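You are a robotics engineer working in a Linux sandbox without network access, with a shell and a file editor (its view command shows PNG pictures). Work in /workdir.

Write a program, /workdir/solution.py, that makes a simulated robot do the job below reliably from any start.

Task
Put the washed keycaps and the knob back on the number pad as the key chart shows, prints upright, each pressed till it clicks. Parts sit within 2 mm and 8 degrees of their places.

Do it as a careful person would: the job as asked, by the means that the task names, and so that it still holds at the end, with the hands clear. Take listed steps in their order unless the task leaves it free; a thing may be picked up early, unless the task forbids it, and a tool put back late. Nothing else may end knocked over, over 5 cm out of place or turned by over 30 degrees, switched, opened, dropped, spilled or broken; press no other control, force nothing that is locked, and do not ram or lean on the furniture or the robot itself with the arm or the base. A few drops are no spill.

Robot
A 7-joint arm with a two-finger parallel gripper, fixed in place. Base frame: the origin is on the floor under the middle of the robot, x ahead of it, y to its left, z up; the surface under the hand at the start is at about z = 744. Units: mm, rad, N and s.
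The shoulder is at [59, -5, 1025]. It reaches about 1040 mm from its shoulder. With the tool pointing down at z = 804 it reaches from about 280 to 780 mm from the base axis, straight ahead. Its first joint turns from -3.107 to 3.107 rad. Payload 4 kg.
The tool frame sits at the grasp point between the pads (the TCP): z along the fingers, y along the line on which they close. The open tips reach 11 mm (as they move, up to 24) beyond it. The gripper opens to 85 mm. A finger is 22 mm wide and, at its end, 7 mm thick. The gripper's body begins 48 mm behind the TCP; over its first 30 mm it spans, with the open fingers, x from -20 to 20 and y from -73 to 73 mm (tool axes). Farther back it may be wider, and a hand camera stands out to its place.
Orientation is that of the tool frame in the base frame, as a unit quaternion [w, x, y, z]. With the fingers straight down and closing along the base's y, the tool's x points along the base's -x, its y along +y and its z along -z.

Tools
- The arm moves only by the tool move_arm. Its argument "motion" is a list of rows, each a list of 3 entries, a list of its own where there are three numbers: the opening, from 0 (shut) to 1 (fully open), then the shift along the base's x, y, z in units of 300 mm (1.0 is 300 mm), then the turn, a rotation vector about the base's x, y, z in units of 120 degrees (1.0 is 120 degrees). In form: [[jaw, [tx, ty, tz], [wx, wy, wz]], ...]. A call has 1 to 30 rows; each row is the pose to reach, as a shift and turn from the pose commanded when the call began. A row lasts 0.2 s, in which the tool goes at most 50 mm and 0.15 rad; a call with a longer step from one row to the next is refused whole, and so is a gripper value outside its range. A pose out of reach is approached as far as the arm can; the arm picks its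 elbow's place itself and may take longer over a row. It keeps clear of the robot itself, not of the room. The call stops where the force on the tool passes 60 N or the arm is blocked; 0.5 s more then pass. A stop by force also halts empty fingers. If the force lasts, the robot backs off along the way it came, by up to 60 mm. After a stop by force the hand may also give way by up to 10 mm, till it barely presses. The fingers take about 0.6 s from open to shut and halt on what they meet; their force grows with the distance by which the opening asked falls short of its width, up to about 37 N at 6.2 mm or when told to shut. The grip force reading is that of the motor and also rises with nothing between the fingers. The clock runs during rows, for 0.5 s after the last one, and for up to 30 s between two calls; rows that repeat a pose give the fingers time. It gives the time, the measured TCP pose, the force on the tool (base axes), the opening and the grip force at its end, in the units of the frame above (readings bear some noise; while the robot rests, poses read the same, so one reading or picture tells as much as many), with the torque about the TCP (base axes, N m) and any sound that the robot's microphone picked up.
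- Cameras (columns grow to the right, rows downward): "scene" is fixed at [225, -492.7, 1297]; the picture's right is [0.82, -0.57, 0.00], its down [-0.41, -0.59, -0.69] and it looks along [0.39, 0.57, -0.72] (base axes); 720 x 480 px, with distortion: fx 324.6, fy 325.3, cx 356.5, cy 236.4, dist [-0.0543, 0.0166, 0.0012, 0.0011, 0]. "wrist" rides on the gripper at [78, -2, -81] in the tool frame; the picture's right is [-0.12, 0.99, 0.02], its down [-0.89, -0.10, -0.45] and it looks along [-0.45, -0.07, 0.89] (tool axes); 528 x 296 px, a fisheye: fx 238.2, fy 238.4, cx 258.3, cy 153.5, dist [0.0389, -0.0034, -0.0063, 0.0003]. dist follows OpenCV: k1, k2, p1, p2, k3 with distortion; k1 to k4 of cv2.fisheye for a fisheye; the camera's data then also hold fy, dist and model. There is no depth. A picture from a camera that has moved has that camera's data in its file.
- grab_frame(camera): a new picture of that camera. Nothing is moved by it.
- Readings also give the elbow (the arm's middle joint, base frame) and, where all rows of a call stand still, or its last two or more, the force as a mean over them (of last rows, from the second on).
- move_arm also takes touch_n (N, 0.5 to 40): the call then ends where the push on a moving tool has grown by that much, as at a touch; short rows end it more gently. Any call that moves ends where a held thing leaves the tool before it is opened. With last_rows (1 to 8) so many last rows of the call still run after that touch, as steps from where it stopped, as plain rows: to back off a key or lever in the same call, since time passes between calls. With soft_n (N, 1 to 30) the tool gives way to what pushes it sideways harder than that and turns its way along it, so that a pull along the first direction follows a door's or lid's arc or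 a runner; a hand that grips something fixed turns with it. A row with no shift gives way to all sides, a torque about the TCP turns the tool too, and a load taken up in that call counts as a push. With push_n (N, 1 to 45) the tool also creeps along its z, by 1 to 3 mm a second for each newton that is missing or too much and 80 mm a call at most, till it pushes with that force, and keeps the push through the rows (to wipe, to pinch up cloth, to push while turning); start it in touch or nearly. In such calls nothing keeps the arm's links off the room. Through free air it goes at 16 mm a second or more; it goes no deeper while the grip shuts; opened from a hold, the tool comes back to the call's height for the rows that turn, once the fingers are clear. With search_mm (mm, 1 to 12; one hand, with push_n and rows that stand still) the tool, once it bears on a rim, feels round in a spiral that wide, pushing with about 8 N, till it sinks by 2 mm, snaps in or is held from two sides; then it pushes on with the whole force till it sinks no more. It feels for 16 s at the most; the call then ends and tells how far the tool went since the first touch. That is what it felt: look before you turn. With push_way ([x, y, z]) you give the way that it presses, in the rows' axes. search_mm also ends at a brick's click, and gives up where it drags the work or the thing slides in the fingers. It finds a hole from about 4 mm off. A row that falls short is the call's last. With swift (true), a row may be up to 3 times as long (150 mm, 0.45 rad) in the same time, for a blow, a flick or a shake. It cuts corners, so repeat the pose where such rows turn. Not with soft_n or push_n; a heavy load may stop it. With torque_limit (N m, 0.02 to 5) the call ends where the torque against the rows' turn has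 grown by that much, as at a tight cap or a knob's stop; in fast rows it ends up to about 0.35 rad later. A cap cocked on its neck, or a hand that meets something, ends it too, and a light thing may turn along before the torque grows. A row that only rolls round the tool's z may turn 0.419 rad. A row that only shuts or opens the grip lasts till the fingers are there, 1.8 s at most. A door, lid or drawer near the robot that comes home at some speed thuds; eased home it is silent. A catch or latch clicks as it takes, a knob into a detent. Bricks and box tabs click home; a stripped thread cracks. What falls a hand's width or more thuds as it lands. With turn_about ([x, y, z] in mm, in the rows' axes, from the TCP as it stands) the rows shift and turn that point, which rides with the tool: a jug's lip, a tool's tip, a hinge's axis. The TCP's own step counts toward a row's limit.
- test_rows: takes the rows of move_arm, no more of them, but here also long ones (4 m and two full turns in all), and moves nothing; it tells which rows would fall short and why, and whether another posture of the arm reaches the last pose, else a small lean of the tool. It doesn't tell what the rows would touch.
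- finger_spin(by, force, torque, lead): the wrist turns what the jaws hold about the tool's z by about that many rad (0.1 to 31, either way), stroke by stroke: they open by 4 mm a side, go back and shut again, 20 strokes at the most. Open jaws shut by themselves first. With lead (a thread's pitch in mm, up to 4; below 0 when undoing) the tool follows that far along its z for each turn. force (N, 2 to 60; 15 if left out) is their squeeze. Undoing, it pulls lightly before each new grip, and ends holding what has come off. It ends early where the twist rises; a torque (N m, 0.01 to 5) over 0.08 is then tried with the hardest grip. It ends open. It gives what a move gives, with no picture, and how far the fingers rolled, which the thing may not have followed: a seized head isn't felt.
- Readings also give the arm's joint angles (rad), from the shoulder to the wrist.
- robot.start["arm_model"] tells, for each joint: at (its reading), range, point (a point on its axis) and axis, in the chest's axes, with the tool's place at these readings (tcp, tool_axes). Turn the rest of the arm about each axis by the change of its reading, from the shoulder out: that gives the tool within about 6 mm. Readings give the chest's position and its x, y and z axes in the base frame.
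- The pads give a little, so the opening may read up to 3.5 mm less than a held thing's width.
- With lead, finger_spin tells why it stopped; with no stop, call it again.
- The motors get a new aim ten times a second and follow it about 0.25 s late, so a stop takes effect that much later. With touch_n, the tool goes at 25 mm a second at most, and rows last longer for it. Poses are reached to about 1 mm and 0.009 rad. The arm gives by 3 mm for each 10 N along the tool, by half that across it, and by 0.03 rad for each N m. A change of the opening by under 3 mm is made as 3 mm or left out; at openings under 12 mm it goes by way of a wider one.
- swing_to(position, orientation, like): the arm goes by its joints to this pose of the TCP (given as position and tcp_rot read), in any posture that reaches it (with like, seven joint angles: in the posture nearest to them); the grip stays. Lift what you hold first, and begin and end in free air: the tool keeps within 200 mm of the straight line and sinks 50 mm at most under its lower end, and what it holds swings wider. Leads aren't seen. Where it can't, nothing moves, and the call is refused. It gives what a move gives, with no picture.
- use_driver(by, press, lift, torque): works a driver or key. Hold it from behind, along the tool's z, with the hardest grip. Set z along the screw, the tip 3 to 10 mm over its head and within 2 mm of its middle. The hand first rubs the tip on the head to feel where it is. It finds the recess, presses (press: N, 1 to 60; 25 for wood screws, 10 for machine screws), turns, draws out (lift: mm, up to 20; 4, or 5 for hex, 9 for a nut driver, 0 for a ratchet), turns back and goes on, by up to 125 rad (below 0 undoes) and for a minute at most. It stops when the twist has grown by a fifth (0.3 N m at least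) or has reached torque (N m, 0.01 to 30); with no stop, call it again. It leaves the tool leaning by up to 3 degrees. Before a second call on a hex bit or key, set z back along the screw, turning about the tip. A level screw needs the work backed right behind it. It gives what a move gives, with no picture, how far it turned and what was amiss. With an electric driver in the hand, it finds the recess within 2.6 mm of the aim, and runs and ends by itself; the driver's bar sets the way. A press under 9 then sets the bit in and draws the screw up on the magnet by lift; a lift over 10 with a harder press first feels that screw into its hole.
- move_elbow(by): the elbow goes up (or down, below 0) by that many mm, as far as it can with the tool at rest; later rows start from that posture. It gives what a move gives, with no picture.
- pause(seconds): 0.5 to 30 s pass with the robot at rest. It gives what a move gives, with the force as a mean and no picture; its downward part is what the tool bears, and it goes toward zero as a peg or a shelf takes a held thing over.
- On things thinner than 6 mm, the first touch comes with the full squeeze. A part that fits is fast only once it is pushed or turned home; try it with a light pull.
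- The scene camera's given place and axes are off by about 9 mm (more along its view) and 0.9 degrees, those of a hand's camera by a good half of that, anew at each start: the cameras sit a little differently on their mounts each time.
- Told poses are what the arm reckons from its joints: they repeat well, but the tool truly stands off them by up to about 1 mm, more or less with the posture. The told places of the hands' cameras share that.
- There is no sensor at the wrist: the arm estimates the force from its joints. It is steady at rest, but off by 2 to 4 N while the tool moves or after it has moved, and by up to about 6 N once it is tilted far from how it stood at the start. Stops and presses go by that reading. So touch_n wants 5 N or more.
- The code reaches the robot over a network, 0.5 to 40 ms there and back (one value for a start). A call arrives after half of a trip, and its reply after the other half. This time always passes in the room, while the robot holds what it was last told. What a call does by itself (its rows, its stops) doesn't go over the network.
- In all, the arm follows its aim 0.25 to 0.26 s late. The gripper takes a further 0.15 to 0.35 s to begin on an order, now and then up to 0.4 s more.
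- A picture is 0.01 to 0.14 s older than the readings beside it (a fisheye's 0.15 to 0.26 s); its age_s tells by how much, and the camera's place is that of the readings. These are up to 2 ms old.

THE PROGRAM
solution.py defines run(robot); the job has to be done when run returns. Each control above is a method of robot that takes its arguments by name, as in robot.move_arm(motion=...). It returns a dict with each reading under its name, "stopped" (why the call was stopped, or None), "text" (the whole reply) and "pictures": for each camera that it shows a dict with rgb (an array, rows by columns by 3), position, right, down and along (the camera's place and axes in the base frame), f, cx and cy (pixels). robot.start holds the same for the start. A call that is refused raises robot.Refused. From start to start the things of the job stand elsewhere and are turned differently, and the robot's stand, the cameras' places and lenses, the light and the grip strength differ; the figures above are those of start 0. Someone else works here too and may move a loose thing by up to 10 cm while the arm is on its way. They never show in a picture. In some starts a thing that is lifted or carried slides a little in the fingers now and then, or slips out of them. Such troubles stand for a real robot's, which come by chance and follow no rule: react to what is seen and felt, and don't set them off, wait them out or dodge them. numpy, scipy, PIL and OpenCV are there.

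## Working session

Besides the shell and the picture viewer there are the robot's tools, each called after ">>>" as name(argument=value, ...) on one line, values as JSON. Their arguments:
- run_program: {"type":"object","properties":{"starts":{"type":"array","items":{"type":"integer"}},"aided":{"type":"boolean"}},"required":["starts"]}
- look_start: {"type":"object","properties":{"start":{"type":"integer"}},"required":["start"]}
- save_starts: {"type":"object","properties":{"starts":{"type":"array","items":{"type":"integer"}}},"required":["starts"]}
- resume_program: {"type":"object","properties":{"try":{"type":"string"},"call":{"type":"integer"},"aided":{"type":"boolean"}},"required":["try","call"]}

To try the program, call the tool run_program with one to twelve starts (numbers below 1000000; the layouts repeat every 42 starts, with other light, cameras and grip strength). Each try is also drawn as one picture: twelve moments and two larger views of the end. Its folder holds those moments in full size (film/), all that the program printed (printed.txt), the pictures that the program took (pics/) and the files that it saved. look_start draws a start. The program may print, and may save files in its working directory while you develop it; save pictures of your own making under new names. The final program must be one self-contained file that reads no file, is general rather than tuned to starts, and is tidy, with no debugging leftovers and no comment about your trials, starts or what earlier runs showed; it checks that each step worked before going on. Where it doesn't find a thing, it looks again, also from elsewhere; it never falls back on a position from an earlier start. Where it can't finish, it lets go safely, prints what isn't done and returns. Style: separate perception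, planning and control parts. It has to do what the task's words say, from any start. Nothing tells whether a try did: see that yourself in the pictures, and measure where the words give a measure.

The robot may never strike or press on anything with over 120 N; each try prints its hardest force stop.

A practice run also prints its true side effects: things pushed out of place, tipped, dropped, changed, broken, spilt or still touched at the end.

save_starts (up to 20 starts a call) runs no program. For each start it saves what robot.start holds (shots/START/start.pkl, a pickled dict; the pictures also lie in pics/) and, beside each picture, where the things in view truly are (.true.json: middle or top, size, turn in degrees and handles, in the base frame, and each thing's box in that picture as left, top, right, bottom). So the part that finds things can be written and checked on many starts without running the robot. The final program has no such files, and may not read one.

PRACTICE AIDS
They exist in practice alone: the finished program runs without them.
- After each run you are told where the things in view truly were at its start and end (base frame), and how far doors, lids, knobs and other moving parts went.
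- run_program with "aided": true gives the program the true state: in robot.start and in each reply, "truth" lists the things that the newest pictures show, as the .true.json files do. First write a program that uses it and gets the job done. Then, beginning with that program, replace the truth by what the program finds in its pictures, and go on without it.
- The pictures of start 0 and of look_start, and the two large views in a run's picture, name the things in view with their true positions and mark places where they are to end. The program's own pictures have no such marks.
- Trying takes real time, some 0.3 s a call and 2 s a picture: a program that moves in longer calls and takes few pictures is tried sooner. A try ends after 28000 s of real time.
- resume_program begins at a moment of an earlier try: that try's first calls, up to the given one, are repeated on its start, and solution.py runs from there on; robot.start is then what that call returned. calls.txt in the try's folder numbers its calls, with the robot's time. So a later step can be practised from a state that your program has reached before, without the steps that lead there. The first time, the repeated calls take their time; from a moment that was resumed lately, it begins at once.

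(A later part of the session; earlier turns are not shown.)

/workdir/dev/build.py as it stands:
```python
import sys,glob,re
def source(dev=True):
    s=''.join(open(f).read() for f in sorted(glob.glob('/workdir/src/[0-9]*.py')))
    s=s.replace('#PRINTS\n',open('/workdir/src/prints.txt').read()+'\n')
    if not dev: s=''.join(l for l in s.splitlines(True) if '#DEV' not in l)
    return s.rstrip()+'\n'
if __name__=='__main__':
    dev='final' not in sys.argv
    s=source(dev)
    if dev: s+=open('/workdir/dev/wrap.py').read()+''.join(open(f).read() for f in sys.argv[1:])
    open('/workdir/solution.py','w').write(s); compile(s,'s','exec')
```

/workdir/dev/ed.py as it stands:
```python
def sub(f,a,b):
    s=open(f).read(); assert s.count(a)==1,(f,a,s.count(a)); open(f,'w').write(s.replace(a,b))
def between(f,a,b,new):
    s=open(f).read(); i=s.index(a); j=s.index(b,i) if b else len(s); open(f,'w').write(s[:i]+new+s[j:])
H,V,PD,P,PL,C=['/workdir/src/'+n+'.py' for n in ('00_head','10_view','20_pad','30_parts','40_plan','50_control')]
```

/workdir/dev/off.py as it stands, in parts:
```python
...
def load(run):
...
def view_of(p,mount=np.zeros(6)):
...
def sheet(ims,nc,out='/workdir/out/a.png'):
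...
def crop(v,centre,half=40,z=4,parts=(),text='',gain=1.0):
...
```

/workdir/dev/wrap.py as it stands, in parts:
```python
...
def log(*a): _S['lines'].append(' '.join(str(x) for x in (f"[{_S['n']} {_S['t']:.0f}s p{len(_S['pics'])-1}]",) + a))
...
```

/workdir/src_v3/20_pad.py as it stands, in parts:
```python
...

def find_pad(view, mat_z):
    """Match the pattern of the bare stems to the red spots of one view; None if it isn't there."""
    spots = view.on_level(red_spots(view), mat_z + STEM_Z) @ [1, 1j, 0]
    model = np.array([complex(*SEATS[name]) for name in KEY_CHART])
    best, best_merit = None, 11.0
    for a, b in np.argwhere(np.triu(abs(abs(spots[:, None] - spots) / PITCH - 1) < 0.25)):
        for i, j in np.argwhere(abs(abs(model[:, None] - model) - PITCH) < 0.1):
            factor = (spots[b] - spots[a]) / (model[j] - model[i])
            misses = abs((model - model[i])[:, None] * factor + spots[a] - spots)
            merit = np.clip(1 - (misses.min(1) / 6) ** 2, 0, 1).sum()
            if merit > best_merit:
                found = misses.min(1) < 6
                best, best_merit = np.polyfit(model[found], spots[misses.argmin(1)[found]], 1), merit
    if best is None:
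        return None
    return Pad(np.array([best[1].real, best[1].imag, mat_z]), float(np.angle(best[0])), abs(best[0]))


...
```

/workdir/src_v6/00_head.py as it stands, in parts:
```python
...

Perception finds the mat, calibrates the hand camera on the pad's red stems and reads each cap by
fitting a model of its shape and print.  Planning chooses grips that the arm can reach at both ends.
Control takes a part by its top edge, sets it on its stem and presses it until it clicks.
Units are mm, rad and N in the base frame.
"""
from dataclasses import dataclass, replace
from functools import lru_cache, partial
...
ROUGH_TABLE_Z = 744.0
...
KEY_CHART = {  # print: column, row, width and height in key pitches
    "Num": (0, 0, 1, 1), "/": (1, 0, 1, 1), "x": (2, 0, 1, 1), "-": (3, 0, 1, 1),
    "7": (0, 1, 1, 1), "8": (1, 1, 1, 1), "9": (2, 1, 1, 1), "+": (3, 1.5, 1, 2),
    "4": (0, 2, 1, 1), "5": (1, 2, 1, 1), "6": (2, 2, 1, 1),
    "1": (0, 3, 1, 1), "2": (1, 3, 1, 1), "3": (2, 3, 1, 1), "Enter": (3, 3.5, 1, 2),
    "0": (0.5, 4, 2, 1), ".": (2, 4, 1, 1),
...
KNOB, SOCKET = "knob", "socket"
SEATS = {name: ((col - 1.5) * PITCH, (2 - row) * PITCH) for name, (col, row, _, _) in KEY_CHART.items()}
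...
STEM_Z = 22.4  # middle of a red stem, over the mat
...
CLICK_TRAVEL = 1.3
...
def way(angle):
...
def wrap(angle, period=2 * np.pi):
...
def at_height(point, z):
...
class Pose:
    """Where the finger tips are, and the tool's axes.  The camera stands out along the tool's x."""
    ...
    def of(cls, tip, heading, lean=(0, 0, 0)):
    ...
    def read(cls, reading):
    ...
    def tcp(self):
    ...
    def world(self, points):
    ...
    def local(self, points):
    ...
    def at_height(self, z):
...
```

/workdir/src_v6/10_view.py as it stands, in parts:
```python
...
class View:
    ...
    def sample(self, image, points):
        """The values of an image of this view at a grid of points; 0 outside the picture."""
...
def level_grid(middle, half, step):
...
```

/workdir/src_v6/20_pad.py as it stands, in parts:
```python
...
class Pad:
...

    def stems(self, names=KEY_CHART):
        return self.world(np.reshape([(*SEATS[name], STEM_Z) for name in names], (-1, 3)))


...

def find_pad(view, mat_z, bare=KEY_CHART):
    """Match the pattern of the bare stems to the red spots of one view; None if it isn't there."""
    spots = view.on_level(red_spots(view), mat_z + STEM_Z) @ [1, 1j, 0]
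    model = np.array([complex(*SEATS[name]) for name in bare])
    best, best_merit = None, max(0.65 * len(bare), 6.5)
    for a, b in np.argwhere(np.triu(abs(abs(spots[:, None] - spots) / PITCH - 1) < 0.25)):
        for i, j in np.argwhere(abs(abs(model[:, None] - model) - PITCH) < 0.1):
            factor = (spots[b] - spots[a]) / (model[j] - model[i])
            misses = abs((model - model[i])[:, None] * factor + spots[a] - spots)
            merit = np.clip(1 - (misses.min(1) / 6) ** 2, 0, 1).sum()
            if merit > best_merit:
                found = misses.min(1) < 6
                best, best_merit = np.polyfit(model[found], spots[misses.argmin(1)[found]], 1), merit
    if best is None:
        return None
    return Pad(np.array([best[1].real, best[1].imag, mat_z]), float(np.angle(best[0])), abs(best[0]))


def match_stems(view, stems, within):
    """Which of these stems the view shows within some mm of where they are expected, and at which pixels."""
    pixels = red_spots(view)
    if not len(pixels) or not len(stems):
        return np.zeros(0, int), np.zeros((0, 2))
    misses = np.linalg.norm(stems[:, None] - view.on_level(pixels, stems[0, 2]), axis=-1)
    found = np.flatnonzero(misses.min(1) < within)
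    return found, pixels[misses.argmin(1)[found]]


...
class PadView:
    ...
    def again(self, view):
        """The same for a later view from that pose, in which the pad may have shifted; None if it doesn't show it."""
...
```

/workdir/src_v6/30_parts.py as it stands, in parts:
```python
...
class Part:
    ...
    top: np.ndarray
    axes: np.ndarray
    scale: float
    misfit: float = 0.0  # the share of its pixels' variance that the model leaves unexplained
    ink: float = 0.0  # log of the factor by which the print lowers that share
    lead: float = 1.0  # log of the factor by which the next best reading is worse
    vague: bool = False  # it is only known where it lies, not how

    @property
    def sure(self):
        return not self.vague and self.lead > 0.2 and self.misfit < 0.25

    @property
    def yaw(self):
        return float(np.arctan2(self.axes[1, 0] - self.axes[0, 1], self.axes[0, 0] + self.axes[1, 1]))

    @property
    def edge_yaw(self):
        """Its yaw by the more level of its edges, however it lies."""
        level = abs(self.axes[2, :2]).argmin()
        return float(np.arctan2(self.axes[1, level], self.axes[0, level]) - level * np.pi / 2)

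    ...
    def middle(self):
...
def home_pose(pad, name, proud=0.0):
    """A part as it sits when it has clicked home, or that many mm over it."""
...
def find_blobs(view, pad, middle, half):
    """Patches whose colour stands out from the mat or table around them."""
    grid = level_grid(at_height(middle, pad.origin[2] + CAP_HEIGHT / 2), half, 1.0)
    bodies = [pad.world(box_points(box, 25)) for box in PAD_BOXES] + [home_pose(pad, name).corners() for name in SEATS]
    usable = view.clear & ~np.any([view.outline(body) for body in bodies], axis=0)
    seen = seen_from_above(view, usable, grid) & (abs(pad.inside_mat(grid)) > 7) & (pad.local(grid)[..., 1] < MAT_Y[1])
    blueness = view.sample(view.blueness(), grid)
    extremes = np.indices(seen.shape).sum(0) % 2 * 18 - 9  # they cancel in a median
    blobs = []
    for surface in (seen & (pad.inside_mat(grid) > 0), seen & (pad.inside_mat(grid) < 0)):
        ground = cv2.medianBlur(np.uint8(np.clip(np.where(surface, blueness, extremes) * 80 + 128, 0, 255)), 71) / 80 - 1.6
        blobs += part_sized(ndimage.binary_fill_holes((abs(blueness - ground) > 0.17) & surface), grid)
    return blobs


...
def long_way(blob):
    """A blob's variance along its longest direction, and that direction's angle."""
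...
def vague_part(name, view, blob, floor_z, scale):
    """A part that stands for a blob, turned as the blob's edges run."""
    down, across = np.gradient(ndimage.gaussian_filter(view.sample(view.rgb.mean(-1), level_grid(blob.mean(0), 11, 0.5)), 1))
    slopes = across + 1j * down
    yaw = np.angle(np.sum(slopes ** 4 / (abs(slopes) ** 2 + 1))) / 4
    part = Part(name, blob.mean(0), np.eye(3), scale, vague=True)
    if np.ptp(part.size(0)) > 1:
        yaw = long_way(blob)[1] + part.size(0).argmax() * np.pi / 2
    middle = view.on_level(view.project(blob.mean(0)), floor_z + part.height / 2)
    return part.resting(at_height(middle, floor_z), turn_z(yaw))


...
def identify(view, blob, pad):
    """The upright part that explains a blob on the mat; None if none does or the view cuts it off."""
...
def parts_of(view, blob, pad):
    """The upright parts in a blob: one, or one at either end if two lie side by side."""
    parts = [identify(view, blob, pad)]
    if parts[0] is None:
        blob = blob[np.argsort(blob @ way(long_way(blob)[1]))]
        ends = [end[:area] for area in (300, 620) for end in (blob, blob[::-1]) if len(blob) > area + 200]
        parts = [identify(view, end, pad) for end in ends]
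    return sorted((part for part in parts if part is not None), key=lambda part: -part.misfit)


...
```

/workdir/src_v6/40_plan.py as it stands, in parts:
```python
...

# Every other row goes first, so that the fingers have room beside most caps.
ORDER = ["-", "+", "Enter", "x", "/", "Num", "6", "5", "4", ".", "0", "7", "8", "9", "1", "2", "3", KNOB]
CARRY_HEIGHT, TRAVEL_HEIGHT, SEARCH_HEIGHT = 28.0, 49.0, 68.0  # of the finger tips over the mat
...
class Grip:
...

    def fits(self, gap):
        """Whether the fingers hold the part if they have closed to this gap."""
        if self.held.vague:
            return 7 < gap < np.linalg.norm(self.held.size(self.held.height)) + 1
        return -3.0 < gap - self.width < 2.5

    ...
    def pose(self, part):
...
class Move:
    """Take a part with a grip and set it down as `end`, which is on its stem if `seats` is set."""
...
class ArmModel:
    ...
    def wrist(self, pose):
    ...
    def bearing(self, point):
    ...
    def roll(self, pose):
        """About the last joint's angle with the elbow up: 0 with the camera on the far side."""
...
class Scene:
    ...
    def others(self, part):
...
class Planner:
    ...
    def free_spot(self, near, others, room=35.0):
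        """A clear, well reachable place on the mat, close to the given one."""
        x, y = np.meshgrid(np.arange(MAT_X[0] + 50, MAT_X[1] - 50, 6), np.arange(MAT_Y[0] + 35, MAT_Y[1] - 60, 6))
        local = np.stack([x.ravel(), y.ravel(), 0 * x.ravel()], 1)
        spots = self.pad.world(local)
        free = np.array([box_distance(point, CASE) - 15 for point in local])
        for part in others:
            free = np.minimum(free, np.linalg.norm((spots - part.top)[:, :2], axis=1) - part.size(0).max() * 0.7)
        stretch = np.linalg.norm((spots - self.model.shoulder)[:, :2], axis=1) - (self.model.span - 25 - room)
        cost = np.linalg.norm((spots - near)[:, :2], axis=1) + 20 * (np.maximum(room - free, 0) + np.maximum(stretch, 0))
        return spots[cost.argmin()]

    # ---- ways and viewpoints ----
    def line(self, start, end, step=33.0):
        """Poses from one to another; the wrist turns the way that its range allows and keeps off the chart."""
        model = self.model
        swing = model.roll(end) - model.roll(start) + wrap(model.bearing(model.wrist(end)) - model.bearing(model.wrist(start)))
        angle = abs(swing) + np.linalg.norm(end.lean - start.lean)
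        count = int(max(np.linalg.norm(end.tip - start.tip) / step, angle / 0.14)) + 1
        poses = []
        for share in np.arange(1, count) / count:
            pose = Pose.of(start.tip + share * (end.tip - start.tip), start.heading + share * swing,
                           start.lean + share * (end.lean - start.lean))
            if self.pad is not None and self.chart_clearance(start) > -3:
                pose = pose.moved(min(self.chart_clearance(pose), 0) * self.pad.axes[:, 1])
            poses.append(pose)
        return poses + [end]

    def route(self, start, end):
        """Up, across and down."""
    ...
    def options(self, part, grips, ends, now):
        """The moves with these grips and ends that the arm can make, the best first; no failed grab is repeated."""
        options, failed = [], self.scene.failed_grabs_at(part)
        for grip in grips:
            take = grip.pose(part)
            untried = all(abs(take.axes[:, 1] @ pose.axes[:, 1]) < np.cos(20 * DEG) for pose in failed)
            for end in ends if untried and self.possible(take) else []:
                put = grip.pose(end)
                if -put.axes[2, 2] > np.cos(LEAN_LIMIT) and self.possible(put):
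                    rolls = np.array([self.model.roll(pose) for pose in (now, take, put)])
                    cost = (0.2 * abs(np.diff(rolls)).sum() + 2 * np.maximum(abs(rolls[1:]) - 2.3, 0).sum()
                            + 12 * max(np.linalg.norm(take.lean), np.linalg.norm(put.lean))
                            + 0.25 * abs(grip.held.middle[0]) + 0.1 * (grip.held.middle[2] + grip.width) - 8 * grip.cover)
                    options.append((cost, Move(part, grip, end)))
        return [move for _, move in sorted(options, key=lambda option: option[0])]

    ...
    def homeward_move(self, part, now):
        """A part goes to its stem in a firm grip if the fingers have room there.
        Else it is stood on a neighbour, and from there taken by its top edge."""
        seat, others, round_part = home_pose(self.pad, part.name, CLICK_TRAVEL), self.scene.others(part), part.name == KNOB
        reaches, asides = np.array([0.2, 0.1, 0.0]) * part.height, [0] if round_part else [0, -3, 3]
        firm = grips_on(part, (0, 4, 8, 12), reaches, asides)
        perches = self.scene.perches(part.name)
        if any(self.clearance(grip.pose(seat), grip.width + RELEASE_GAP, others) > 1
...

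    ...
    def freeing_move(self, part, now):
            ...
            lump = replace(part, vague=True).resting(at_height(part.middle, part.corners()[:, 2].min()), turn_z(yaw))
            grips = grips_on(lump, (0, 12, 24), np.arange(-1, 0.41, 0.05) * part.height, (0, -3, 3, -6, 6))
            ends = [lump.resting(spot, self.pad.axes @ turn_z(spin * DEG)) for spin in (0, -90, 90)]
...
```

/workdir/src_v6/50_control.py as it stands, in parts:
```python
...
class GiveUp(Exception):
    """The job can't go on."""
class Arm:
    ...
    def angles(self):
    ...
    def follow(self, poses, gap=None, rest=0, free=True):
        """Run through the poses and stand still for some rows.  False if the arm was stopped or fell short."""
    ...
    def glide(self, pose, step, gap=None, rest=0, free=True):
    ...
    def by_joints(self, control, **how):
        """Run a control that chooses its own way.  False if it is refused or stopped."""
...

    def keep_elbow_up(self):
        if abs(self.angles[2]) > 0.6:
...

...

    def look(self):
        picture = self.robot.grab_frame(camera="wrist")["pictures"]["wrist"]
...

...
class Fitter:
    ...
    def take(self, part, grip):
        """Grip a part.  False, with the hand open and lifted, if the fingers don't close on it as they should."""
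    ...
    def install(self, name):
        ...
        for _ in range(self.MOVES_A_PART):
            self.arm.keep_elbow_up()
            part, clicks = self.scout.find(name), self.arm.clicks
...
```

```bash
cd /workdir && export OMP_NUM_THREADS=1 && python3 - <<'P'
exec(open('/workdir/dev/ed.py').read())
sub(P,'''    parts = [identify(view, blob, pad)]
    if parts[0] is None:
        blob = blob[np.argsort(blob @ way(long_way(blob)[1]))]
        ends = [end[:area] for area in (300, 620) for end in (blob, blob[::-1]) if len(blob) > area + 200]
        parts = [identify(view, end, pad) for end in ends]
    return sorted((part for part in parts if part is not None), key=lambda part: -part.misfit)
''','''    whole = identify(view, blob, pad)
    if whole is not None:
        return [whole]
    blob = blob[np.argsort(blob @ way(long_way(blob)[1]))]
    ends = [end[:area] for area in (300, 620) for end in (blob, blob[::-1]) if len(blob) > area + 200]
    parts = [identify(view, end, pad) for end in ends]
    return sorted((part for part in parts if part and (part.name != KNOB or part.sure)), key=lambda part: -part.misfit)
''')
sub(P,'''        ground = cv2.medianBlur(np.uint8(np.clip(np.where(surface, blueness, extremes) * 80 + 128, 0, 255)), 71) / 80 - 1.6
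''','''        levels = np.uint8(np.clip(np.where(surface, blueness, extremes) * 80 + 128, 0, 255))
        ground = (cv2.medianBlur(levels, 71) - 128.0) / 80
''')
sub(P,'''    down, across = np.gradient(ndimage.gaussian_filter(view.sample(view.rgb.mean(-1), level_grid(blob.mean(0), 11, 0.5)), 1))
''','''    grey = view.sample(view.rgb.mean(-1), level_grid(blob.mean(0), 11, 0.5))
    down, across = np.gradient(ndimage.gaussian_filter(grey, 1))
''')
sub(PL,'''        cost = np.linalg.norm((spots - near)[:, :2], axis=1) + 20 * (np.maximum(room - free, 0) + np.maximum(stretch, 0))
        return spots[cost.argmin()]
''','''        lack = np.maximum(room - free, 0) + np.maximum(stretch, 0)
        return spots[np.argmin(np.linalg.norm((spots - near)[:, :2], axis=1) + 20 * lack)]
''')
sub(PL,'''        swing = model.roll(end) - model.roll(start) + wrap(model.bearing(model.wrist(end)) - model.bearing(model.wrist(start)))
''','''        sweep = wrap(model.bearing(model.wrist(end)) - model.bearing(model.wrist(start)))
        swing = model.roll(end) - model.roll(start) + sweep
''')
sub(PL,'''                    cost = (0.2 * abs(np.diff(rolls)).sum() + 2 * np.maximum(abs(rolls[1:]) - 2.3, 0).sum()
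                            + 12 * max(np.linalg.norm(take.lean), np.linalg.norm(put.lean))
                            + 0.25 * abs(grip.held.middle[0]) + 0.1 * (grip.held.middle[2] + grip.width) - 8 * grip.cover)
                    options.append((cost, Move(part, grip, end)))
''','''                    rolling = 0.2 * abs(np.diff(rolls)).sum() + 2 * np.maximum(abs(rolls[1:]) - 2.3, 0).sum()
                    leaning = 12 * max(np.linalg.norm(take.lean), np.linalg.norm(put.lean))
                    options.append((rolling + leaning - grip.merit, Move(part, grip, end)))
''')
sub(PL,'''    def fits(self, gap):''','''    @property
    def merit(self):
        """Higher for a deep hold on the middle of a part's narrow way."""
        return 8 * self.cover - 0.25 * abs(self.held.middle[0]) - 0.1 * (self.held.middle[2] + self.width)

    def fits(self, gap):''')
sub(PL,'''        seat, others, round_part = home_pose(self.pad, part.name, CLICK_TRAVEL), self.scene.others(part), part.name == KNOB
''','''        seat, others = home_pose(self.pad, part.name, CLICK_TRAVEL), self.scene.others(part)
        round_part = part.name == KNOB
''')
sub(PD,'''    def stems(self, names=KEY_CHART):
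        return self.world(np.reshape([(*SEATS[name], STEM_Z) for name in names], (-1, 3)))''','''    def stems(self):
        return self.world([(*SEATS[name], STEM_Z) for name in KEY_CHART])''')
sub(PD,"def find_pad(view, mat_z, bare=KEY_CHART):","def find_pad(view, mat_z):")
sub(PD,"for name in bare])","for name in KEY_CHART])")
sub(PD,"max(0.65 * len(bare), 6.5)","0.65 * len(model)")
sub(PD,'''    if not len(pixels) or not len(stems):
        return np.zeros(0, int), np.zeros((0, 2))
''','')
sub(H,'''Perception finds the mat, calibrates the hand camera on the pad's red stems and reads each cap by
fitting a model of its shape and print.  Planning chooses grips that the arm can reach at both ends.
Control takes a part by its top edge, sets it on its stem and presses it until it clicks.
Units are mm, rad and N in the base frame.
''','''Perception finds the mat, calibrates the hand camera on the pad's red stems and reads each cap by
fitting a model of its shape and print.  Planning chooses grips that the arm can reach at both ends,
with a stop on the way where a part lies awkwardly or its seat is hemmed in.  Control sets each part
on its stem, looks at it there and presses it until it clicks; what goes astray is looked for again.
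Units are mm, rad and N in the base frame.
''')
P
cat dev/hook_drop.py; python3 dev/build.py dev/hook_drop.py
```

```text
# practice only: let go of parts on purpose, to exercise the recovery
_rng = {}
_dropped = set()
_carry = Fitter.carry
def _drop_carry(self, end):
    grip = self.grip
    rng = _rng.setdefault('r', np.random.default_rng(int(abs(self.pad.origin[1]) * 1000)))
    if end.name not in _dropped and self.pad.beside_case(end.top) == 0:
        _dropped.add(end.name)
        if rng.random() < DROP_P or end.name == KNOB:
            poses = self.planner.laden_route(self.arm.aim, grip.pose(end).moved(8 * UP))
            want = rng.choice([0, 0, rng.uniform(0, 14), rng.uniform(0, 14), rng.uniform(14, 120)])
            if want:
                k = max(2, next(i for i, p in enumerate(poses) if self.pad.beside_case(p.tip) < want))
                fine = self.planner.line(poses[k - 1], poses[k], 1)
                path = poses[:k] + [next((p for p in fine if self.pad.beside_case(p.tip) < want), fine[0]).moved(rng.uniform(-6, 6, 3) * [1, 1, 0])]
            else:
                ks = [i for i, p in enumerate(poses) if self.pad.beside_case(p.tip) == 0 and p.tip[2] > self.planner.travel_z - 1]
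                k = rng.choice(ks); path = poses[:k] + [poses[k].moved(rng.uniform(-9, 9, 3) * [1, 1, 0])]
            self.arm.follow(path)
            self.arm.set_gap(self.arm.gap + 12); self.arm.glide(self.arm.aim.moved(20 * UP), 15)
            log('DROP', end.name, self.pad.local(self.arm.pose.tip)); self.scene.astray = True; self.grip = None
            return False
    return _carry(self, end)
Fitter.carry = _drop_carry
DROP_P = 0.4
```

>>> run_program(starts=[1,4,6,12,14,17,20,22], aided=true)

```text
start 1: the program ran to its end; ended at 4117 s after 2215 calls; force stops 0; side effects: none; picture: runs/024_start1/film.png
truly, at the start (base frame, mm): keycap middle [546.0, -28.0, 744.0], turned 98.0 degrees; keycap middle [715.0, 232.0, 744.0], turned 64.0 degrees; keycap middle [645.0, 227.0, 744.0], turned -132.0 degrees; keycap middle [682.0, 195.0, 744.0], turned 94.0 degrees; long keycap middle [577.0, 31.0, 744.0], turned 12.0 degrees; long keycap middle [641.0, -58.0, 744.0], turned -163.0 degrees; wide keycap middle [709.0, -13.0, 744.0], turned -17.0 degrees; keycap middle [789.0, 246.0, 744.0], turned -101.0 degrees; keycap middle [658.0, 327.0, 744.0], turned 167.0 degrees; keycap middle [671.0, -143.0, 744.0], turned 24.0 degrees; keycap middle [711.0, 320.0, 744.0], turned 124.0 degrees; keycap middle [626.0, 278.0, 744.0], turned -144.0 degrees; keycap middle [614.0, -88.0, 744.0], turned 167.0 degrees; keycap middle [622.0, -12.0, 744.0], turned -58.0 degrees; keycap middle [541.0, -73.0, 744.0], turned 170.0 degrees; keycap middle [752.0, 175.0, 744.0], turned 41.0 degrees
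truly, at the end (base frame, mm): keycap middle [709.0, 119.0, 764.0], turned -105.0 degrees; keycap middle [704.0, 101.0, 764.0], turned -105.0 degrees; keycap middle [699.0, 83.0, 764.0], turned -105.0 degrees; keycap middle [694.0, 65.0, 764.0], turned -105.0 degrees; long keycap middle [667.0, 73.0, 764.0], turned -106.0 degrees; long keycap middle [631.0, 83.0, 764.0], turned -106.0 degrees; wide keycap middle [656.0, 244.0, 744.0], turned -16.0 degrees; keycap middle [628.0, 117.0, 758.0], turned 75.0 degrees; keycap middle [655.0, 134.0, 764.0], turned -104.0 degrees; keycap middle [674.0, -144.0, 744.0], turned 23.0 degrees; keycap middle [649.0, 107.0, 764.0], turned 165.0 degrees; keycap middle [673.0, 129.0, 764.0], turned -105.0 degrees; keycap middle [668.0, 111.0, 764.0], turned -105.0 degrees; keycap middle [663.0, 93.0, 764.0], turned -105.0 degrees; keycap middle [691.0, 124.0, 764.0], turned -105.0 degrees; keycap middle [686.0, 106.0, 764.0], turned -106.0 degrees
Not on the pad: ., 0, 1, 2, 3
{'DROP': 8, 'MISSET': 54, 'NOGRIP': 25, 'NOTFOUND': 4, 'BACK': 54, 'MISS': 20, 'TIRED': 6, 'SHIFTED': 3, 'NOCLICK': 2}

start 4: the program ran to its end; ended at 1106 s after 665 calls; force stops 0; side effects: none; picture: runs/024_start4/film.png
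truly, at the start (base frame, mm): keycap middle [121.0, -666.0, 758.0], turned -93.0 degrees; keycap middle [383.0, -527.0, 758.0], turned -86.0 degrees; keycap middle [103.0, -583.0, 758.0], turned -142.0 degrees; keycap middle [217.0, -581.0, 758.0], turned 133.0 degrees; long keycap middle [220.0, -657.0, 758.0], turned 149.0 degrees; long keycap middle [146.0, -613.0, 758.0], turned -79.0 degrees; wide keycap middle [172.0, -504.0, 758.0], turned -65.0 degrees; keycap middle [496.0, -493.0, 758.0], turned 17.0 degrees; keycap middle [454.0, -619.0, 758.0], turned 168.0 degrees; keycap middle [389.0, -456.0, 758.0], turned 122.0 degrees; keycap middle [463.0, -539.0, 758.0], turned -107.0 degrees; keycap middle [518.0, -429.0, 758.0], turned 26.0 degrees; keycap middle [170.0, -674.0, 758.0], turned -63.0 degrees; keycap middle [422.0, -482.0, 758.0], turned 14.0 degrees; keycap middle [413.0, -589.0, 758.0], turned 160.0 degrees; keycap middle [88.0, -528.0, 758.0], turned -130.0 degrees
truly, at the end (base frame, mm): keycap middle [326.0, -581.0, 778.0], turned -168.0 degrees; keycap middle [308.0, -585.0, 778.0], turned -168.0 degrees; keycap middle [290.0, -589.0, 778.0], turned -168.0 degrees; keycap middle [272.0, -593.0, 778.0], turned -167.0 degrees; long keycap middle [266.0, -566.0, 778.0], turned -168.0 degrees; long keycap middle [258.0, -530.0, 778.0], turned -167.0 degrees; wide keycap middle [301.0, -511.0, 778.0], turned -168.0 degrees; keycap middle [274.0, -517.0, 778.0], turned -167.0 degrees; keycap middle [314.0, -527.0, 778.0], turned -168.0 degrees; keycap middle [296.0, -531.0, 778.0], turned -168.0 degrees; keycap middle [278.0, -535.0, 778.0], turned -168.0 degrees; keycap middle [318.0, -545.0, 778.0], turned -168.0 degrees; keycap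 middle [300.0, -549.0, 778.0], turned -169.0 degrees; keycap middle [282.0, -553.0, 778.0], turned -168.0 degrees; keycap middle [322.0, -563.0, 778.0], turned -168.0 degrees; keycap middle [304.0, -567.0, 778.0], turned -168.0 degrees
All keycaps and the knob have clicked home.
{'DROP': 7, 'MISSET': 7}

start 6: the program ran to its end; ended at 708 s after 418 calls; force stops 0; side effects: none; picture: runs/024_start6/film.png
truly, at the start (base frame, mm): keycap middle [685.0, 182.0, 759.0], turned -54.0 degrees; keycap middle [694.0, 226.0, 759.0], turned -67.0 degrees; keycap middle [694.0, -51.0, 759.0], turned -176.0 degrees; keycap middle [600.0, -121.0, 759.0], turned -153.0 degrees; long keycap middle [625.0, -52.0, 759.0], turned 177.0 degrees; long keycap middle [670.0, 9.0, 759.0], turned 165.0 degrees; wide keycap middle [534.0, 9.0, 759.0], turned 61.0 degrees; keycap middle [543.0, -76.0, 759.0], turned 105.0 degrees; keycap middle [571.0, 279.0, 759.0], turned -44.0 degrees; keycap middle [587.0, 180.0, 759.0], turned 160.0 degrees; keycap middle [688.0, -92.0, 759.0], turned 9.0 degrees; keycap middle [587.0, 345.0, 759.0], turned 43.0 degrees; keycap middle [654.0, 261.0, 759.0], turned 129.0 degrees; keycap middle [669.0, 341.0, 759.0], turned -137.0 degrees; keycap middle [535.0, -34.0, 759.0], turned -166.0 degrees; keycap middle [648.0, 198.0, 759.0], turned 51.0 degrees
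truly, at the end (base frame, mm): keycap middle [653.0, 122.0, 779.0], turned -96.0 degrees; keycap middle [651.0, 104.0, 779.0], turned -96.0 degrees; keycap middle [649.0, 86.0, 779.0], turned -96.0 degrees; keycap middle [647.0, 68.0, 779.0], turned -96.0 degrees; long keycap middle [620.0, 71.0, 779.0], turned -96.0 degrees; long keycap middle [584.0, 75.0, 779.0], turned -96.0 degrees; wide keycap middle [534.0, 9.0, 759.0], turned 61.0 degrees; keycap middle [543.0, -76.0, 759.0], turned 105.0 degrees; keycap middle [571.0, 278.0, 759.0], turned -44.0 degrees; keycap middle [587.0, 180.0, 759.0], turned 160.0 degrees; keycap middle [688.0, -92.0, 759.0], turned 9.0 degrees; keycap middle [638.0, 259.0, 759.0], turned -7.0 degrees; keycap middle [615.0, 108.0, 779.0], turned -98.0 degrees; keycap middle [613.0, 90.0, 779.0], turned -96.0 degrees; keycap middle [535.0, -34.0, 759.0], turned -166.0 degrees; keycap middle [648.0, 198.0, 759.0], turned 51.0 degrees
Stopped: the arm can't get to the work
Not on the pad: 4, ., 0, 7, 8, 9, 1, 2, 3, knob
{'MISS': 1, 'DROP': 6, 'MISSET': 6, 'NOGRIP': 1, 'STOPPED': 4, 'REFUSED': 1, 'GIVEUP': 1}

start 12: the program ran to its end; ended at 1236 s after 768 calls; force stops 0; side effects: none; picture: runs/024_start12/film.png
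truly, at the start (base frame, mm): keycap middle [683.0, -361.0, 743.0], turned 7.0 degrees; keycap middle [581.0, -48.0, 743.0], turned -43.0 degrees; keycap middle [656.0, 53.0, 743.0], turned 55.0 degrees; keycap middle [651.0, -25.0, 743.0], turned -104.0 degrees; long keycap middle [631.0, -300.0, 743.0], turned -60.0 degrees; long keycap middle [705.0, -280.0, 743.0], turned 110.0 degrees; wide keycap middle [564.0, -236.0, 743.0], turned -132.0 degrees; keycap middle [616.0, 115.0, 743.0], turned -67.0 degrees; keycap middle [519.0, -341.0, 743.0], turned -86.0 degrees; keycap middle [568.0, -298.0, 743.0], turned 85.0 degrees; keycap middle [731.0, -17.0, 743.0], turned -132.0 degrees; keycap middle [717.0, -67.0, 743.0], turned -142.0 degrees; keycap middle [625.0, -247.0, 743.0], turned -132.0 degrees; keycap middle [592.0, -2.0, 743.0], turned 166.0 degrees; keycap middle [665.0, -92.0, 743.0], turned -57.0 degrees; keycap middle [680.0, -315.0, 743.0], turned -83.0 degrees
truly, at the end (base frame, mm): keycap middle [667.0, -145.0, 763.0], turned -99.0 degrees; keycap middle [664.0, -163.0, 763.0], turned -100.0 degrees; keycap middle [661.0, -181.0, 763.0], turned -100.0 degrees; keycap middle [658.0, -199.0, 763.0], turned -100.0 degrees; long keycap middle [631.0, -195.0, 763.0], turned -100.0 degrees; long keycap middle [595.0, -189.0, 763.0], turned -100.0 degrees; wide keycap middle [594.0, -142.0, 763.0], turned -100.0 degrees; keycap middle [589.0, -169.0, 763.0], turned -100.0 degrees; keycap middle [613.0, -136.0, 763.0], turned -99.0 degrees; keycap middle [610.0, -154.0, 763.0], turned -100.0 degrees; keycap middle [607.0, -172.0, 763.0], turned -100.0 degrees; keycap middle [631.0, -139.0, 763.0], turned -99.0 degrees; keycap middle [628.0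, -157.0, 763.0], turned -100.0 degrees; keycap middle [625.0, -175.0, 763.0], turned -100.0 degrees; keycap middle [649.0, -142.0, 763.0], turned -100.0 degrees; keycap middle [646.0, -160.0, 763.0], turned -100.0 degrees
All keycaps and the knob have clicked home.
{'DROP': 8, 'MISSET': 10, 'STOPPED': 2, 'LOST': 1}

start 14: the program ran to its end; ended at 1032 s after 654 calls; force stops 0; side effects: none; picture: runs/024_start14/film.png
truly, at the start (base frame, mm): keycap middle [574.0, -294.0, 744.0], turned -78.0 degrees; keycap middle [606.0, 48.0, 744.0], turned -142.0 degrees; keycap middle [642.0, -339.0, 744.0], turned -129.0 degrees; keycap middle [676.0, -12.0, 744.0], turned 121.0 degrees; long keycap middle [707.0, -221.0, 744.0], turned -8.0 degrees; long keycap middle [640.0, -283.0, 744.0], turned 122.0 degrees; wide keycap middle [598.0, -202.0, 744.0], turned -97.0 degrees; keycap middle [578.0, -353.0, 744.0], turned 53.0 degrees; keycap middle [665.0, -235.0, 744.0], turned 74.0 degrees; keycap middle [733.0, 77.0, 744.0], turned -88.0 degrees; keycap middle [649.0, 65.0, 744.0], turned 21.0 degrees; keycap middle [744.0, -6.0, 744.0], turned -77.0 degrees; keycap middle [682.0, 35.0, 744.0], turned -51.0 degrees; keycap middle [628.0, 126.0, 744.0], turned -77.0 degrees; keycap middle [701.0, -328.0, 744.0], turned -139.0 degrees; keycap middle [577.0, -40.0, 744.0], turned 28.0 degrees
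truly, at the end (base frame, mm): keycap middle [686.0, -102.0, 764.0], turned -94.0 degrees; keycap middle [685.0, -120.0, 764.0], turned -94.0 degrees; keycap middle [684.0, -138.0, 764.0], turned -94.0 degrees; keycap middle [683.0, -155.0, 764.0], turned -94.0 degrees; long keycap middle [657.0, -154.0, 764.0], turned -94.0 degrees; long keycap middle [621.0, -152.0, 764.0], turned -93.0 degrees; wide keycap middle [615.0, -107.0, 764.0], turned -93.0 degrees; keycap middle [613.0, -133.0, 764.0], turned -94.0 degrees; keycap middle [633.0, -99.0, 764.0], turned -92.0 degrees; keycap middle [632.0, -117.0, 764.0], turned -94.0 degrees; keycap middle [631.0, -135.0, 764.0], turned -94.0 degrees; keycap middle [651.0, -100.0, 764.0], turned -93.0 degrees; keycap middle [650.0, -118.0, 764.0], turned -93.0 degrees; keycap middle [649.0, -136.0, 764.0], turned -94.0 degrees; keycap middle [669.0, -101.0, 764.0], turned -93.0 degrees; keycap middle [668.0, -119.0, 764.0], turned -93.0 degrees
All keycaps and the knob have clicked home.
{'DROP': 7, 'MISSET': 7, 'NOGRIP': 1}

start 17: the program ran to its end; ended at 1182 s after 703 calls; force stops 0; side effects: none; picture: runs/024_start17/film.png
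truly, at the start (base frame, mm): keycap middle [690.0, -140.0, 752.0], turned -56.0 degrees; keycap middle [590.0, 132.0, 752.0], turned -88.0 degrees; keycap middle [699.0, -242.0, 752.0], turned 106.0 degrees; keycap middle [644.0, 58.0, 752.0], turned -123.0 degrees; long keycap middle [590.0, -130.0, 752.0], turned 176.0 degrees; long keycap middle [762.0, -100.0, 752.0], turned -131.0 degrees; wide keycap middle [668.0, -177.0, 752.0], turned -140.0 degrees; keycap middle [607.0, -184.0, 752.0], turned -118.0 degrees; keycap middle [714.0, 53.0, 752.0], turned 50.0 degrees; keycap middle [643.0, -217.0, 752.0], turned -23.0 degrees; keycap middle [731.0, -219.0, 752.0], turned 151.0 degrees; keycap middle [631.0, 171.0, 752.0], turned -141.0 degrees; keycap middle [544.0, 192.0, 752.0], turned 139.0 degrees; keycap middle [730.0, 140.0, 752.0], turned -57.0 degrees; keycap middle [763.0, -186.0, 752.0], turned -113.0 degrees; keycap middle [590.0, 41.0, 752.0], turned -140.0 degrees
truly, at the end (base frame, mm): keycap middle [692.0, 2.0, 771.0], turned -84.0 degrees; keycap middle [694.0, -16.0, 771.0], turned -84.0 degrees; keycap middle [696.0, -34.0, 771.0], turned -84.0 degrees; keycap middle [697.0, -51.0, 771.0], turned -84.0 degrees; long keycap middle [671.0, -54.0, 771.0], turned -84.0 degrees; long keycap middle [636.0, -57.0, 771.0], turned -84.0 degrees; wide keycap middle [623.0, -14.0, 771.0], turned -84.0 degrees; keycap middle [625.0, -41.0, 771.0], turned -84.0 degrees; keycap middle [639.0, -4.0, 771.0], turned -84.0 degrees; keycap middle [641.0, -21.0, 771.0], turned -84.0 degrees; keycap middle [643.0, -39.0, 771.0], turned -84.0 degrees; keycap middle [657.0, -2.0, 771.0], turned -84.0 degrees; keycap middle [659.0, -20.0, 771.0], turned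 -84.0 degrees; keycap middle [661.0, -37.0, 771.0], turned -84.0 degrees; keycap middle [675.0, 0.0, 771.0], turned -83.0 degrees; keycap middle [676.0, -18.0, 771.0], turned -84.0 degrees
All keycaps and the knob have clicked home.
{'DROP': 6, 'MISSET': 7, 'STOPPED': 1, 'LOST': 1}

start 20: the program ran to its end; ended at 1524 s after 883 calls; force stops 0; side effects: none; picture: runs/024_start20/film.png
truly, at the start (base frame, mm): keycap middle [611.0, 8.0, 749.0], turned -41.0 degrees; keycap middle [576.0, -330.0, 749.0], turned -118.0 degrees; keycap middle [518.0, -335.0, 749.0], turned 37.0 degrees; keycap middle [674.0, -286.0, 749.0], turned 34.0 degrees; long keycap middle [611.0, -293.0, 749.0], turned 101.0 degrees; long keycap middle [683.0, -242.0, 749.0], turned -31.0 degrees; wide keycap middle [553.0, -198.0, 749.0], turned 82.0 degrees; keycap middle [658.0, 14.0, 749.0], turned -87.0 degrees; keycap middle [592.0, -244.0, 749.0], turned 73.0 degrees; keycap middle [670.0, -37.0, 749.0], turned -105.0 degrees; keycap middle [628.0, 62.0, 749.0], turned -173.0 degrees; keycap middle [728.0, -13.0, 749.0], turned 75.0 degrees; keycap middle [742.0, -63.0, 749.0], turned 138.0 degrees; keycap middle [593.0, -40.0, 749.0], turned -145.0 degrees; keycap middle [516.0, -249.0, 749.0], turned -131.0 degrees; keycap middle [636.0, -344.0, 749.0], turned 157.0 degrees
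truly, at the end (base frame, mm): keycap middle [667.0, -121.0, 769.0], turned -105.0 degrees; keycap middle [663.0, -138.0, 769.0], turned -105.0 degrees; keycap middle [658.0, -156.0, 769.0], turned -105.0 degrees; keycap middle [653.0, -173.0, 769.0], turned -105.0 degrees; long keycap middle [627.0, -166.0, 769.0], turned -105.0 degrees; long keycap middle [592.0, -157.0, 769.0], turned -105.0 degrees; wide keycap middle [595.0, -111.0, 769.0], turned -105.0 degrees; keycap middle [588.0, -137.0, 769.0], turned -105.0 degrees; keycap middle [615.0, -107.0, 769.0], turned -105.0 degrees; keycap middle [610.0, -125.0, 769.0], turned -105.0 degrees; keycap middle [606.0, -142.0, 769.0], turned -105.0 degrees; keycap middle [632.0, -112.0, 769.0], turned -105.0 degrees; keycap middle [628.0, -129.0, 769.0], turned -105.0 degrees; keycap middle [623.0, -147.0, 769.0], turned -105.0 degrees; keycap middle [650.0, -116.0, 769.0], turned -105.0 degrees; keycap middle [645.0, -134.0, 769.0], turned -104.0 degrees
All keycaps and the knob have clicked home.
{'DROP': 12, 'MISSET': 12}

start 22: the program ran to its end; ended at 1194 s after 736 calls; force stops 0; side effects: none; picture: runs/024_start22/film.png
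truly, at the start (base frame, mm): keycap middle [676.0, 170.0, 749.0], turned 155.0 degrees; keycap middle [618.0, -136.0, 749.0], turned -67.0 degrees; keycap middle [680.0, -201.0, 749.0], turned 67.0 degrees; keycap middle [542.0, -250.0, 749.0], turned 141.0 degrees; long keycap middle [712.0, -167.0, 749.0], turned -96.0 degrees; long keycap middle [647.0, -182.0, 749.0], turned -9.0 degrees; wide keycap middle [579.0, -110.0, 749.0], turned 133.0 degrees; keycap middle [542.0, -185.0, 749.0], turned 148.0 degrees; keycap middle [631.0, 126.0, 749.0], turned 70.0 degrees; keycap middle [622.0, 65.0, 749.0], turned 101.0 degrees; keycap middle [607.0, -268.0, 749.0], turned -41.0 degrees; keycap middle [715.0, -248.0, 749.0], turned -17.0 degrees; keycap middle [687.0, 54.0, 749.0], turned -47.0 degrees; keycap middle [634.0, 247.0, 749.0], turned -53.0 degrees; keycap middle [744.0, 33.0, 749.0], turned -111.0 degrees; keycap middle [747.0, 117.0, 749.0], turned -138.0 degrees
truly, at the end (base frame, mm): keycap middle [689.0, -14.0, 770.0], turned -101.0 degrees; keycap middle [685.0, -33.0, 770.0], turned -102.0 degrees; keycap middle [681.0, -51.0, 770.0], turned -101.0 degrees; keycap middle [678.0, -70.0, 770.0], turned -101.0 degrees; long keycap middle [650.0, -64.0, 770.0], turned -101.0 degrees; long keycap middle [613.0, -57.0, 770.0], turned -101.0 degrees; wide keycap middle [613.0, -9.0, 770.0], turned -101.0 degrees; keycap middle [608.0, -37.0, 770.0], turned -101.0 degrees; keycap middle [633.0, -3.0, 770.0], turned -101.0 degrees; keycap middle [630.0, -22.0, 770.0], turned -101.0 degrees; keycap middle [626.0, -40.0, 770.0], turned -103.0 degrees; keycap middle [652.0, -7.0, 770.0], turned -100.0 degrees; keycap middle [648.0, -25.0, 770.0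], turned -101.0 degrees; keycap middle [645.0, -44.0, 770.0], turned -101.0 degrees; keycap middle [670.0, -11.0, 770.0], turned -102.0 degrees; keycap middle [667.0, -29.0, 770.0], turned -101.0 degrees
All keycaps and the knob have clicked home.
{'DROP': 8, 'MISSET': 9, 'STOPPED': 1, 'LOST': 1}
```

```bash
cd /workdir && tail -16 runs/024_start6/log.txt | cut -c1-330; echo; dev/ev2.sh 24:1=. | head -24
```

```text
[385 637s p97]   take [3.1 0.  7. ] lean 36 roll 143 0.23 [1.025, 0.883, 0.801, 1.967, 1.312, -0.19, 1.049]
[387 639s p97]   gap 17.1 16.8 31.0
[390 648s p97]   lower 1 [0.2 0.2 0.3] [-2.5 -0.6  4.2] 16.8
[399 659s p100] resting 4 m0.17 i0.12 T[-0.1 -0.8  0.1] 89 104 99 [-176.6    6.    11. ]
[399 659s p100] inspect 4 4 m0.17 i0.12 T[-0.1 -0.8  0.1] 89 104 moved [0.4 0.4 0. ] -1 lead 1.0  99
[400 667s p100]   take [ 5.1  0.  -1.2] lean 21 roll 50 0.5 [0.777, 1.323, 0.981, 0.56, 2.525, -1.649, -2.014]
[402 669s p100]   gap 17.1 17.2 31.4
[404 676s p100]   lower 1 [ 0.1 -0.1 -0.3] [-1.5  0.3  1.2] 17.2
[408 682s p101] inspect 4 4 m0.05 i2.03 T[ 0.2 -0.5 -0.3] 0 0 moved [-0.6 -9.3 -3. ] -90 lead 1.75  
[409 684s p101] STOPPED None ['out of reach, approached as far as the arm can: row 5 (row 5: joint 7 at its end (1 is at the shoulder); short by 11.0 mm and 0.017 rad)'] [0.895, 1.396, 1.648, 1.073, 1.682, -1.719, -3.061]
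[410 685s p101] STOPPED None ['out of reach, approached as far as the arm can: row 2 (row 2: joint 7 at its end (1 is at the shoulder); short by 13.0 mm and 0.0 rad)'] [0.892, 1.395, 1.709, 1.063, 1.653, -1.775, -3.056]
[411 688s p101] REFUSED {'position': [470.73383379022425, 183.61797573556458, 998.0], 'orientation': [np.float64(0.0), np.float64(0.9982403998240492), np.float64(-0.05929674661499083), np.float64(0.0)], 'like': [0.42030611708961607, 0.4, 0.0, 1.5, 0.0, 1.25, -0.5389692183588406]}
[413 691s p101] STOPPED None ['out of reach, approached as far as the arm can: row 8 (row 8: joint 7 at its end (1 is at the shoulder); short by 7.0 mm and 0.0 rad)'] [0.892, 1.452, 1.78, 1.073, 1.581, -1.81, -3.063]
[414 692s p101] STOPPED None ['out of reach, approached as far as the arm can: row 2 (row 2: joint 7 at its end (1 is at the shoulder); short by 14.0 mm and 0.0 rad)'] [0.897, 1.396, 1.714, 1.068, 1.66, -1.778, -3.06]
[416 708s p101] GIVEUP the arm can't get to the work
[417 708s p101] cpu 80

[p67] inspect . . m0.05 i1.58 T[ 0.4  0.6 -0.2] -0 0 moved [-0.4  0.2  0. ] 0 lead 1.47
[p67]   take [ 1.1  0.  -7.5] lean 12 roll -33 0.7 
[p67]   gap 17.2 17.7 20.0
[p68] inspect . . m0.03 i2.13 T[ 0.2  0.5 -0.2] 1 0 moved [0.5 0.2 0. ] 1 lead 1.98
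[p68]   take [ 3.   0.  -6.5] lean 0 roll -123 0.6 
[p68]   gap 16.3 16.3 18.3
[p68] DROP . [ 12.1 -33.9  70.4]
[p69]   set None
[p69] MISSET .
[p70]   again 0.88 [0.  0.5 0. ] 0.0
[p71]   again 0.88 [0. 0. 0.] 0.0
[p71] change 462 [ -5.7 -35.7  25. ]
[p71] inspect . . m0.00 i0.00 T[3.3 1.6 9.3] -91 179 moved [0. 0. 0.] 0 lead 1.0 vague
[p71]   take [ 0.   0.  -9.8] lean 0 roll 63 0.87 
[p71]   gap 17.2 0.0 18.7
[p71] NOGRIP . [ 0.6  0.3 -0.1]
[p72]   again 0.88 [-0.5  0.   0. ] 0.0
[p72] change 449 [ -6. -35.  25.]
[p72] inspect . . m0.00 i0.00 T[3.  1.7 9.3] -91 180 moved [0. 0. 0.] 0 lead 1.0 vague
[p72]   take [ 0.   0.  -9.8] lean 0 roll -28 0.87 
[p72]   gap 17.2 0.0 18.7
[p72] NOGRIP . [-0.   0.1 -0.2]
[p73]   again 0.88 [-0.5  0.   0. ] 0.0
[p73] change 455 [ -6.  -35.2  25. ]
```

```bash
cd /workdir && export OMP_NUM_THREADS=1 && sed -n 409,418p runs/024_start6/calls.txt; python3 - <<'P'
exec(open('/workdir/dev/off.py').read())
pics,notes=load('24:1')
ims=[]
for i in (71,75,110):
    n=[x for x in notes if x[1]>=i and x[0]=='search'][0]; i=n[1]; n=n[2]
    ims.append(crop(view_of(pics[i],n['mount']),n['pad'].world([0,-25,25]),56,3,text=f'p{i}'))
    print([ (n['pad'].local(t['centre']),t['tilt']) for t in pics[i][2] if t['tilt']>5])
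sheet(ims,3)
P
dev/ev2.sh 24:1=. | sed -n 25,44p
```

```text
409 684.5 s move_arm
410 685.4 s move_arm
411 687.7 s move_arm
412 688.5 s move_arm
413 690.8 s move_arm
414 691.8 s move_arm
415 694.1 s move_arm
416 707.7 s swing_to
417 708.5 s swing_to
[(array([ -3.83, -37.04,  21.01]), 179)]
[(array([-20.44, -38.32,  30.22]), 10), (array([ -3.9 , -32.82,  19.99]), 180)]
[(array([-20.44, -38.32,  30.22]), 10), (array([ -3.9 , -32.82,  19.99]), 180)]
[p73] inspect . . m0.00 i0.00 T[ 2.9  1.7 10.3] -91 180 moved [0. 0. 0.] 0 lead 1.0 vague
[p73]   take [ 0.   0.  -9.8] lean 0 roll 17 0.87 
[p73]   gap 17.2 0.0 18.6
[p73] NOGRIP . [ 0.1 -0.   0.2]
[p74]   again 0.88 [-0.5  0.5  0. ] 0.0
[p74] change 454 [ -5.5 -34.5  25. ]
[p81] survey 8 lacks ['.'] vague [] unsure []
[p88] survey 8 lacks ['.'] vague [] unsure [('knob', 0.26, 1.0)]
[p88] NOTFOUND .
[p89]   set None
[p89] MISSET .
[p90]   again 0.87 [-0.5  0.   0. ] 0.0
[p90]   elbow [-0.295, 1.012, -0.819, 1.196, 0.723, 1.215, 0.792] [-0.021, 0.873, -0.18, 1.208, 0.157, 1.07, 1.136]
[p282] inspect . . m0.35 i0.54 T[ 0.1  1.3 -0.2] -62 180 moved [ -0.4  -2.8 -10.7] 29 lead 1.0  180
[p282]   take [3.2 0.  7.3] lean 36 roll 132 0.23 
[p282] MISS [0.7 0.1 8. ] [-4.1 -4.9 14. ] [0.52, 0.909, -0.15, 1.665, 1.435, 0.574, 1.061]
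[p282] NOGRIP . [0.7 0.1 8. ]
[p285] resting . m0.34 i0.56 T[-0.1  1.2 -0.2] -76 180 180 [-134.8  -40.7   11. ]
[p285] inspect . . m0.34 i0.56 T[-0.1  1.2 -0.2] -76 180 moved [-0.2 -0.1  0. ] -14 lead 1.0  180
[p285]   take [2.2 0.  4.8] lean 24 roll -114 0.49 
```

View /workdir/out/a.png

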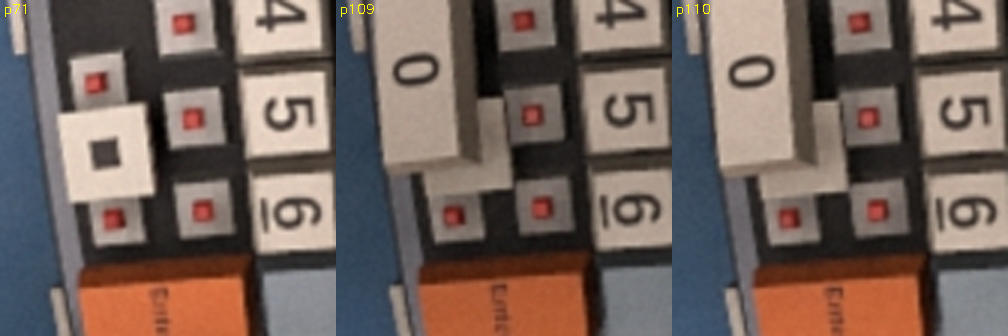

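```bash
cd /workdir && export OMP_NUM_THREADS=1 && python3 - <<'P'
exec(open('/workdir/dev/ed.py').read())
sub(PL,'''# Every other row goes first, so that the fingers have room beside most caps.
ORDER = ["-", "+", "Enter", "x", "/", "Num", "6", "5", "4", ".", "0", ''','''# The big caps go first and cover the gaps between switches; then every other row, which leaves the fingers room.
ORDER = ["-", "+", "Enter", ".", "0", "x", "/", "Num", "6", "5", "4", ''')
sub(PL,"np.arange(-1, 0.41, 0.05)","np.arange(-1, 0.46, 0.05)")
between(C,"    def keep_elbow_up(self):","    def look(self):",'''    def keep_plain_posture(self):
        """Keep the wrist bent the usual way and the elbow up."""
        if self.angles[5] < 0:
            log('FLIPPED', self.angles) #DEV
            self.get_ready(self.model.bearing(self.aim.tip), 0.0)
        if abs(self.angles[2]) > 0.6:
            old = self.angles #DEV
            self.by_joints(self.robot.move_elbow, by=200)
            log('  elbow', old, self.angles) #DEV

    def get_ready(self, bearing, roll):
        """Bring the arm into a plain posture, high over the table, with this roll of the wrist if it can."""
        tip = at_height(self.model.shoulder + 450 * way(bearing), ROUGH_TABLE_Z + 230)
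        if self.aim.tip[2] < ROUGH_TABLE_Z + 150:
            self.glide(self.aim.at_height(ROUGH_TABLE_Z + 100), 15)
            self.glide(Pose(tip, self.aim.axes), 33)
        for choice in (roll, 0.0, np.pi / 2, -np.pi / 2):
            ready = Pose.of(tip, bearing + choice)
            x, y, z, w = Rotation.from_matrix(ready.axes).as_quat()
            if self.by_joints(self.robot.swing_to, position=ready.tcp.tolist(), orientation=[w, x, y, z],
                              like=[bearing, 0.4, 0.0, 1.5, 0.0, 1.25, choice]):
                return
        self.glide(Pose.of(tip, bearing + roll), 33)

    def travel(self, pose, gap=None):
        """Take the empty hand to a pose, from a plain posture if the arm falls short at first."""
        for _ in range(3):
            if self.follow(self.planner.route(self.aim, pose), gap, rest=3):
                return
            self.get_ready(self.model.bearing(pose.tip), self.model.roll(pose))
        raise GiveUp("the arm can't get to the work")

''')
sub(C,"self.arm.keep_elbow_up()","self.arm.keep_plain_posture()")
P
python3 dev/build.py dev/hook_drop.py; dev/ev2.sh 24:1=. | sed -n 45,60p
```

```text
[p285]   gap 17.7 17.7 19.7
[p285] BACK .
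[p288] resting . m0.34 i0.56 T[ 0.   1.1 -0.2] -63 180 180 [-134.6  -40.6   11. ]
[p288] inspect . . m0.34 i0.56 T[ 0.   1.1 -0.2] -63 180 moved [ 0.1 -0.1  0. ] 14 lead 1.0  180
[p288]   take [3.2 0.  7.3] lean 36 roll 133 0.23 
[p288] MISS [1.1 3.  6.9] [-0.8 -0.8 12.1] [0.543, 0.904, -0.108, 1.679, 1.445, 0.527, 1.044]
[p288] NOGRIP . [1.1 3.  6.9]
[p291] resting . m0.37 i0.51 T[-0.2  1.  -0.2] -11 180 180 [-134.   -39.6   11. ]
[p291] inspect . . m0.37 i0.51 T[-0.2  1.  -0.2] -11 180 moved [ 0.7 -1.1  0. ] 55 lead 1.0  180
[p291]   take [2.2 0.  4.8] lean 24 roll -109 0.49 
[p291]   gap 17.7 17.7 19.5
[p291] BACK .
[p294] resting . m0.36 i0.53 T[-0.2  1.2 -0.2] -132 180 180 [-134.3  -39.5   11. ]
[p294] inspect . . m0.36 i0.53 T[-0.2  1.2 -0.2] -132 180 moved [0.  0.2 0. ] -121 lead 1.0  180
[p294]   take [3.2 0.  7.3] lean 36 roll 138 0.23 
[p294] MISS [0.  1.2 7.3] [-0.8 -1.8 11.3] [0.538, 0.887, -0.077, 1.717, 1.531, 0.461, 1.025]
```

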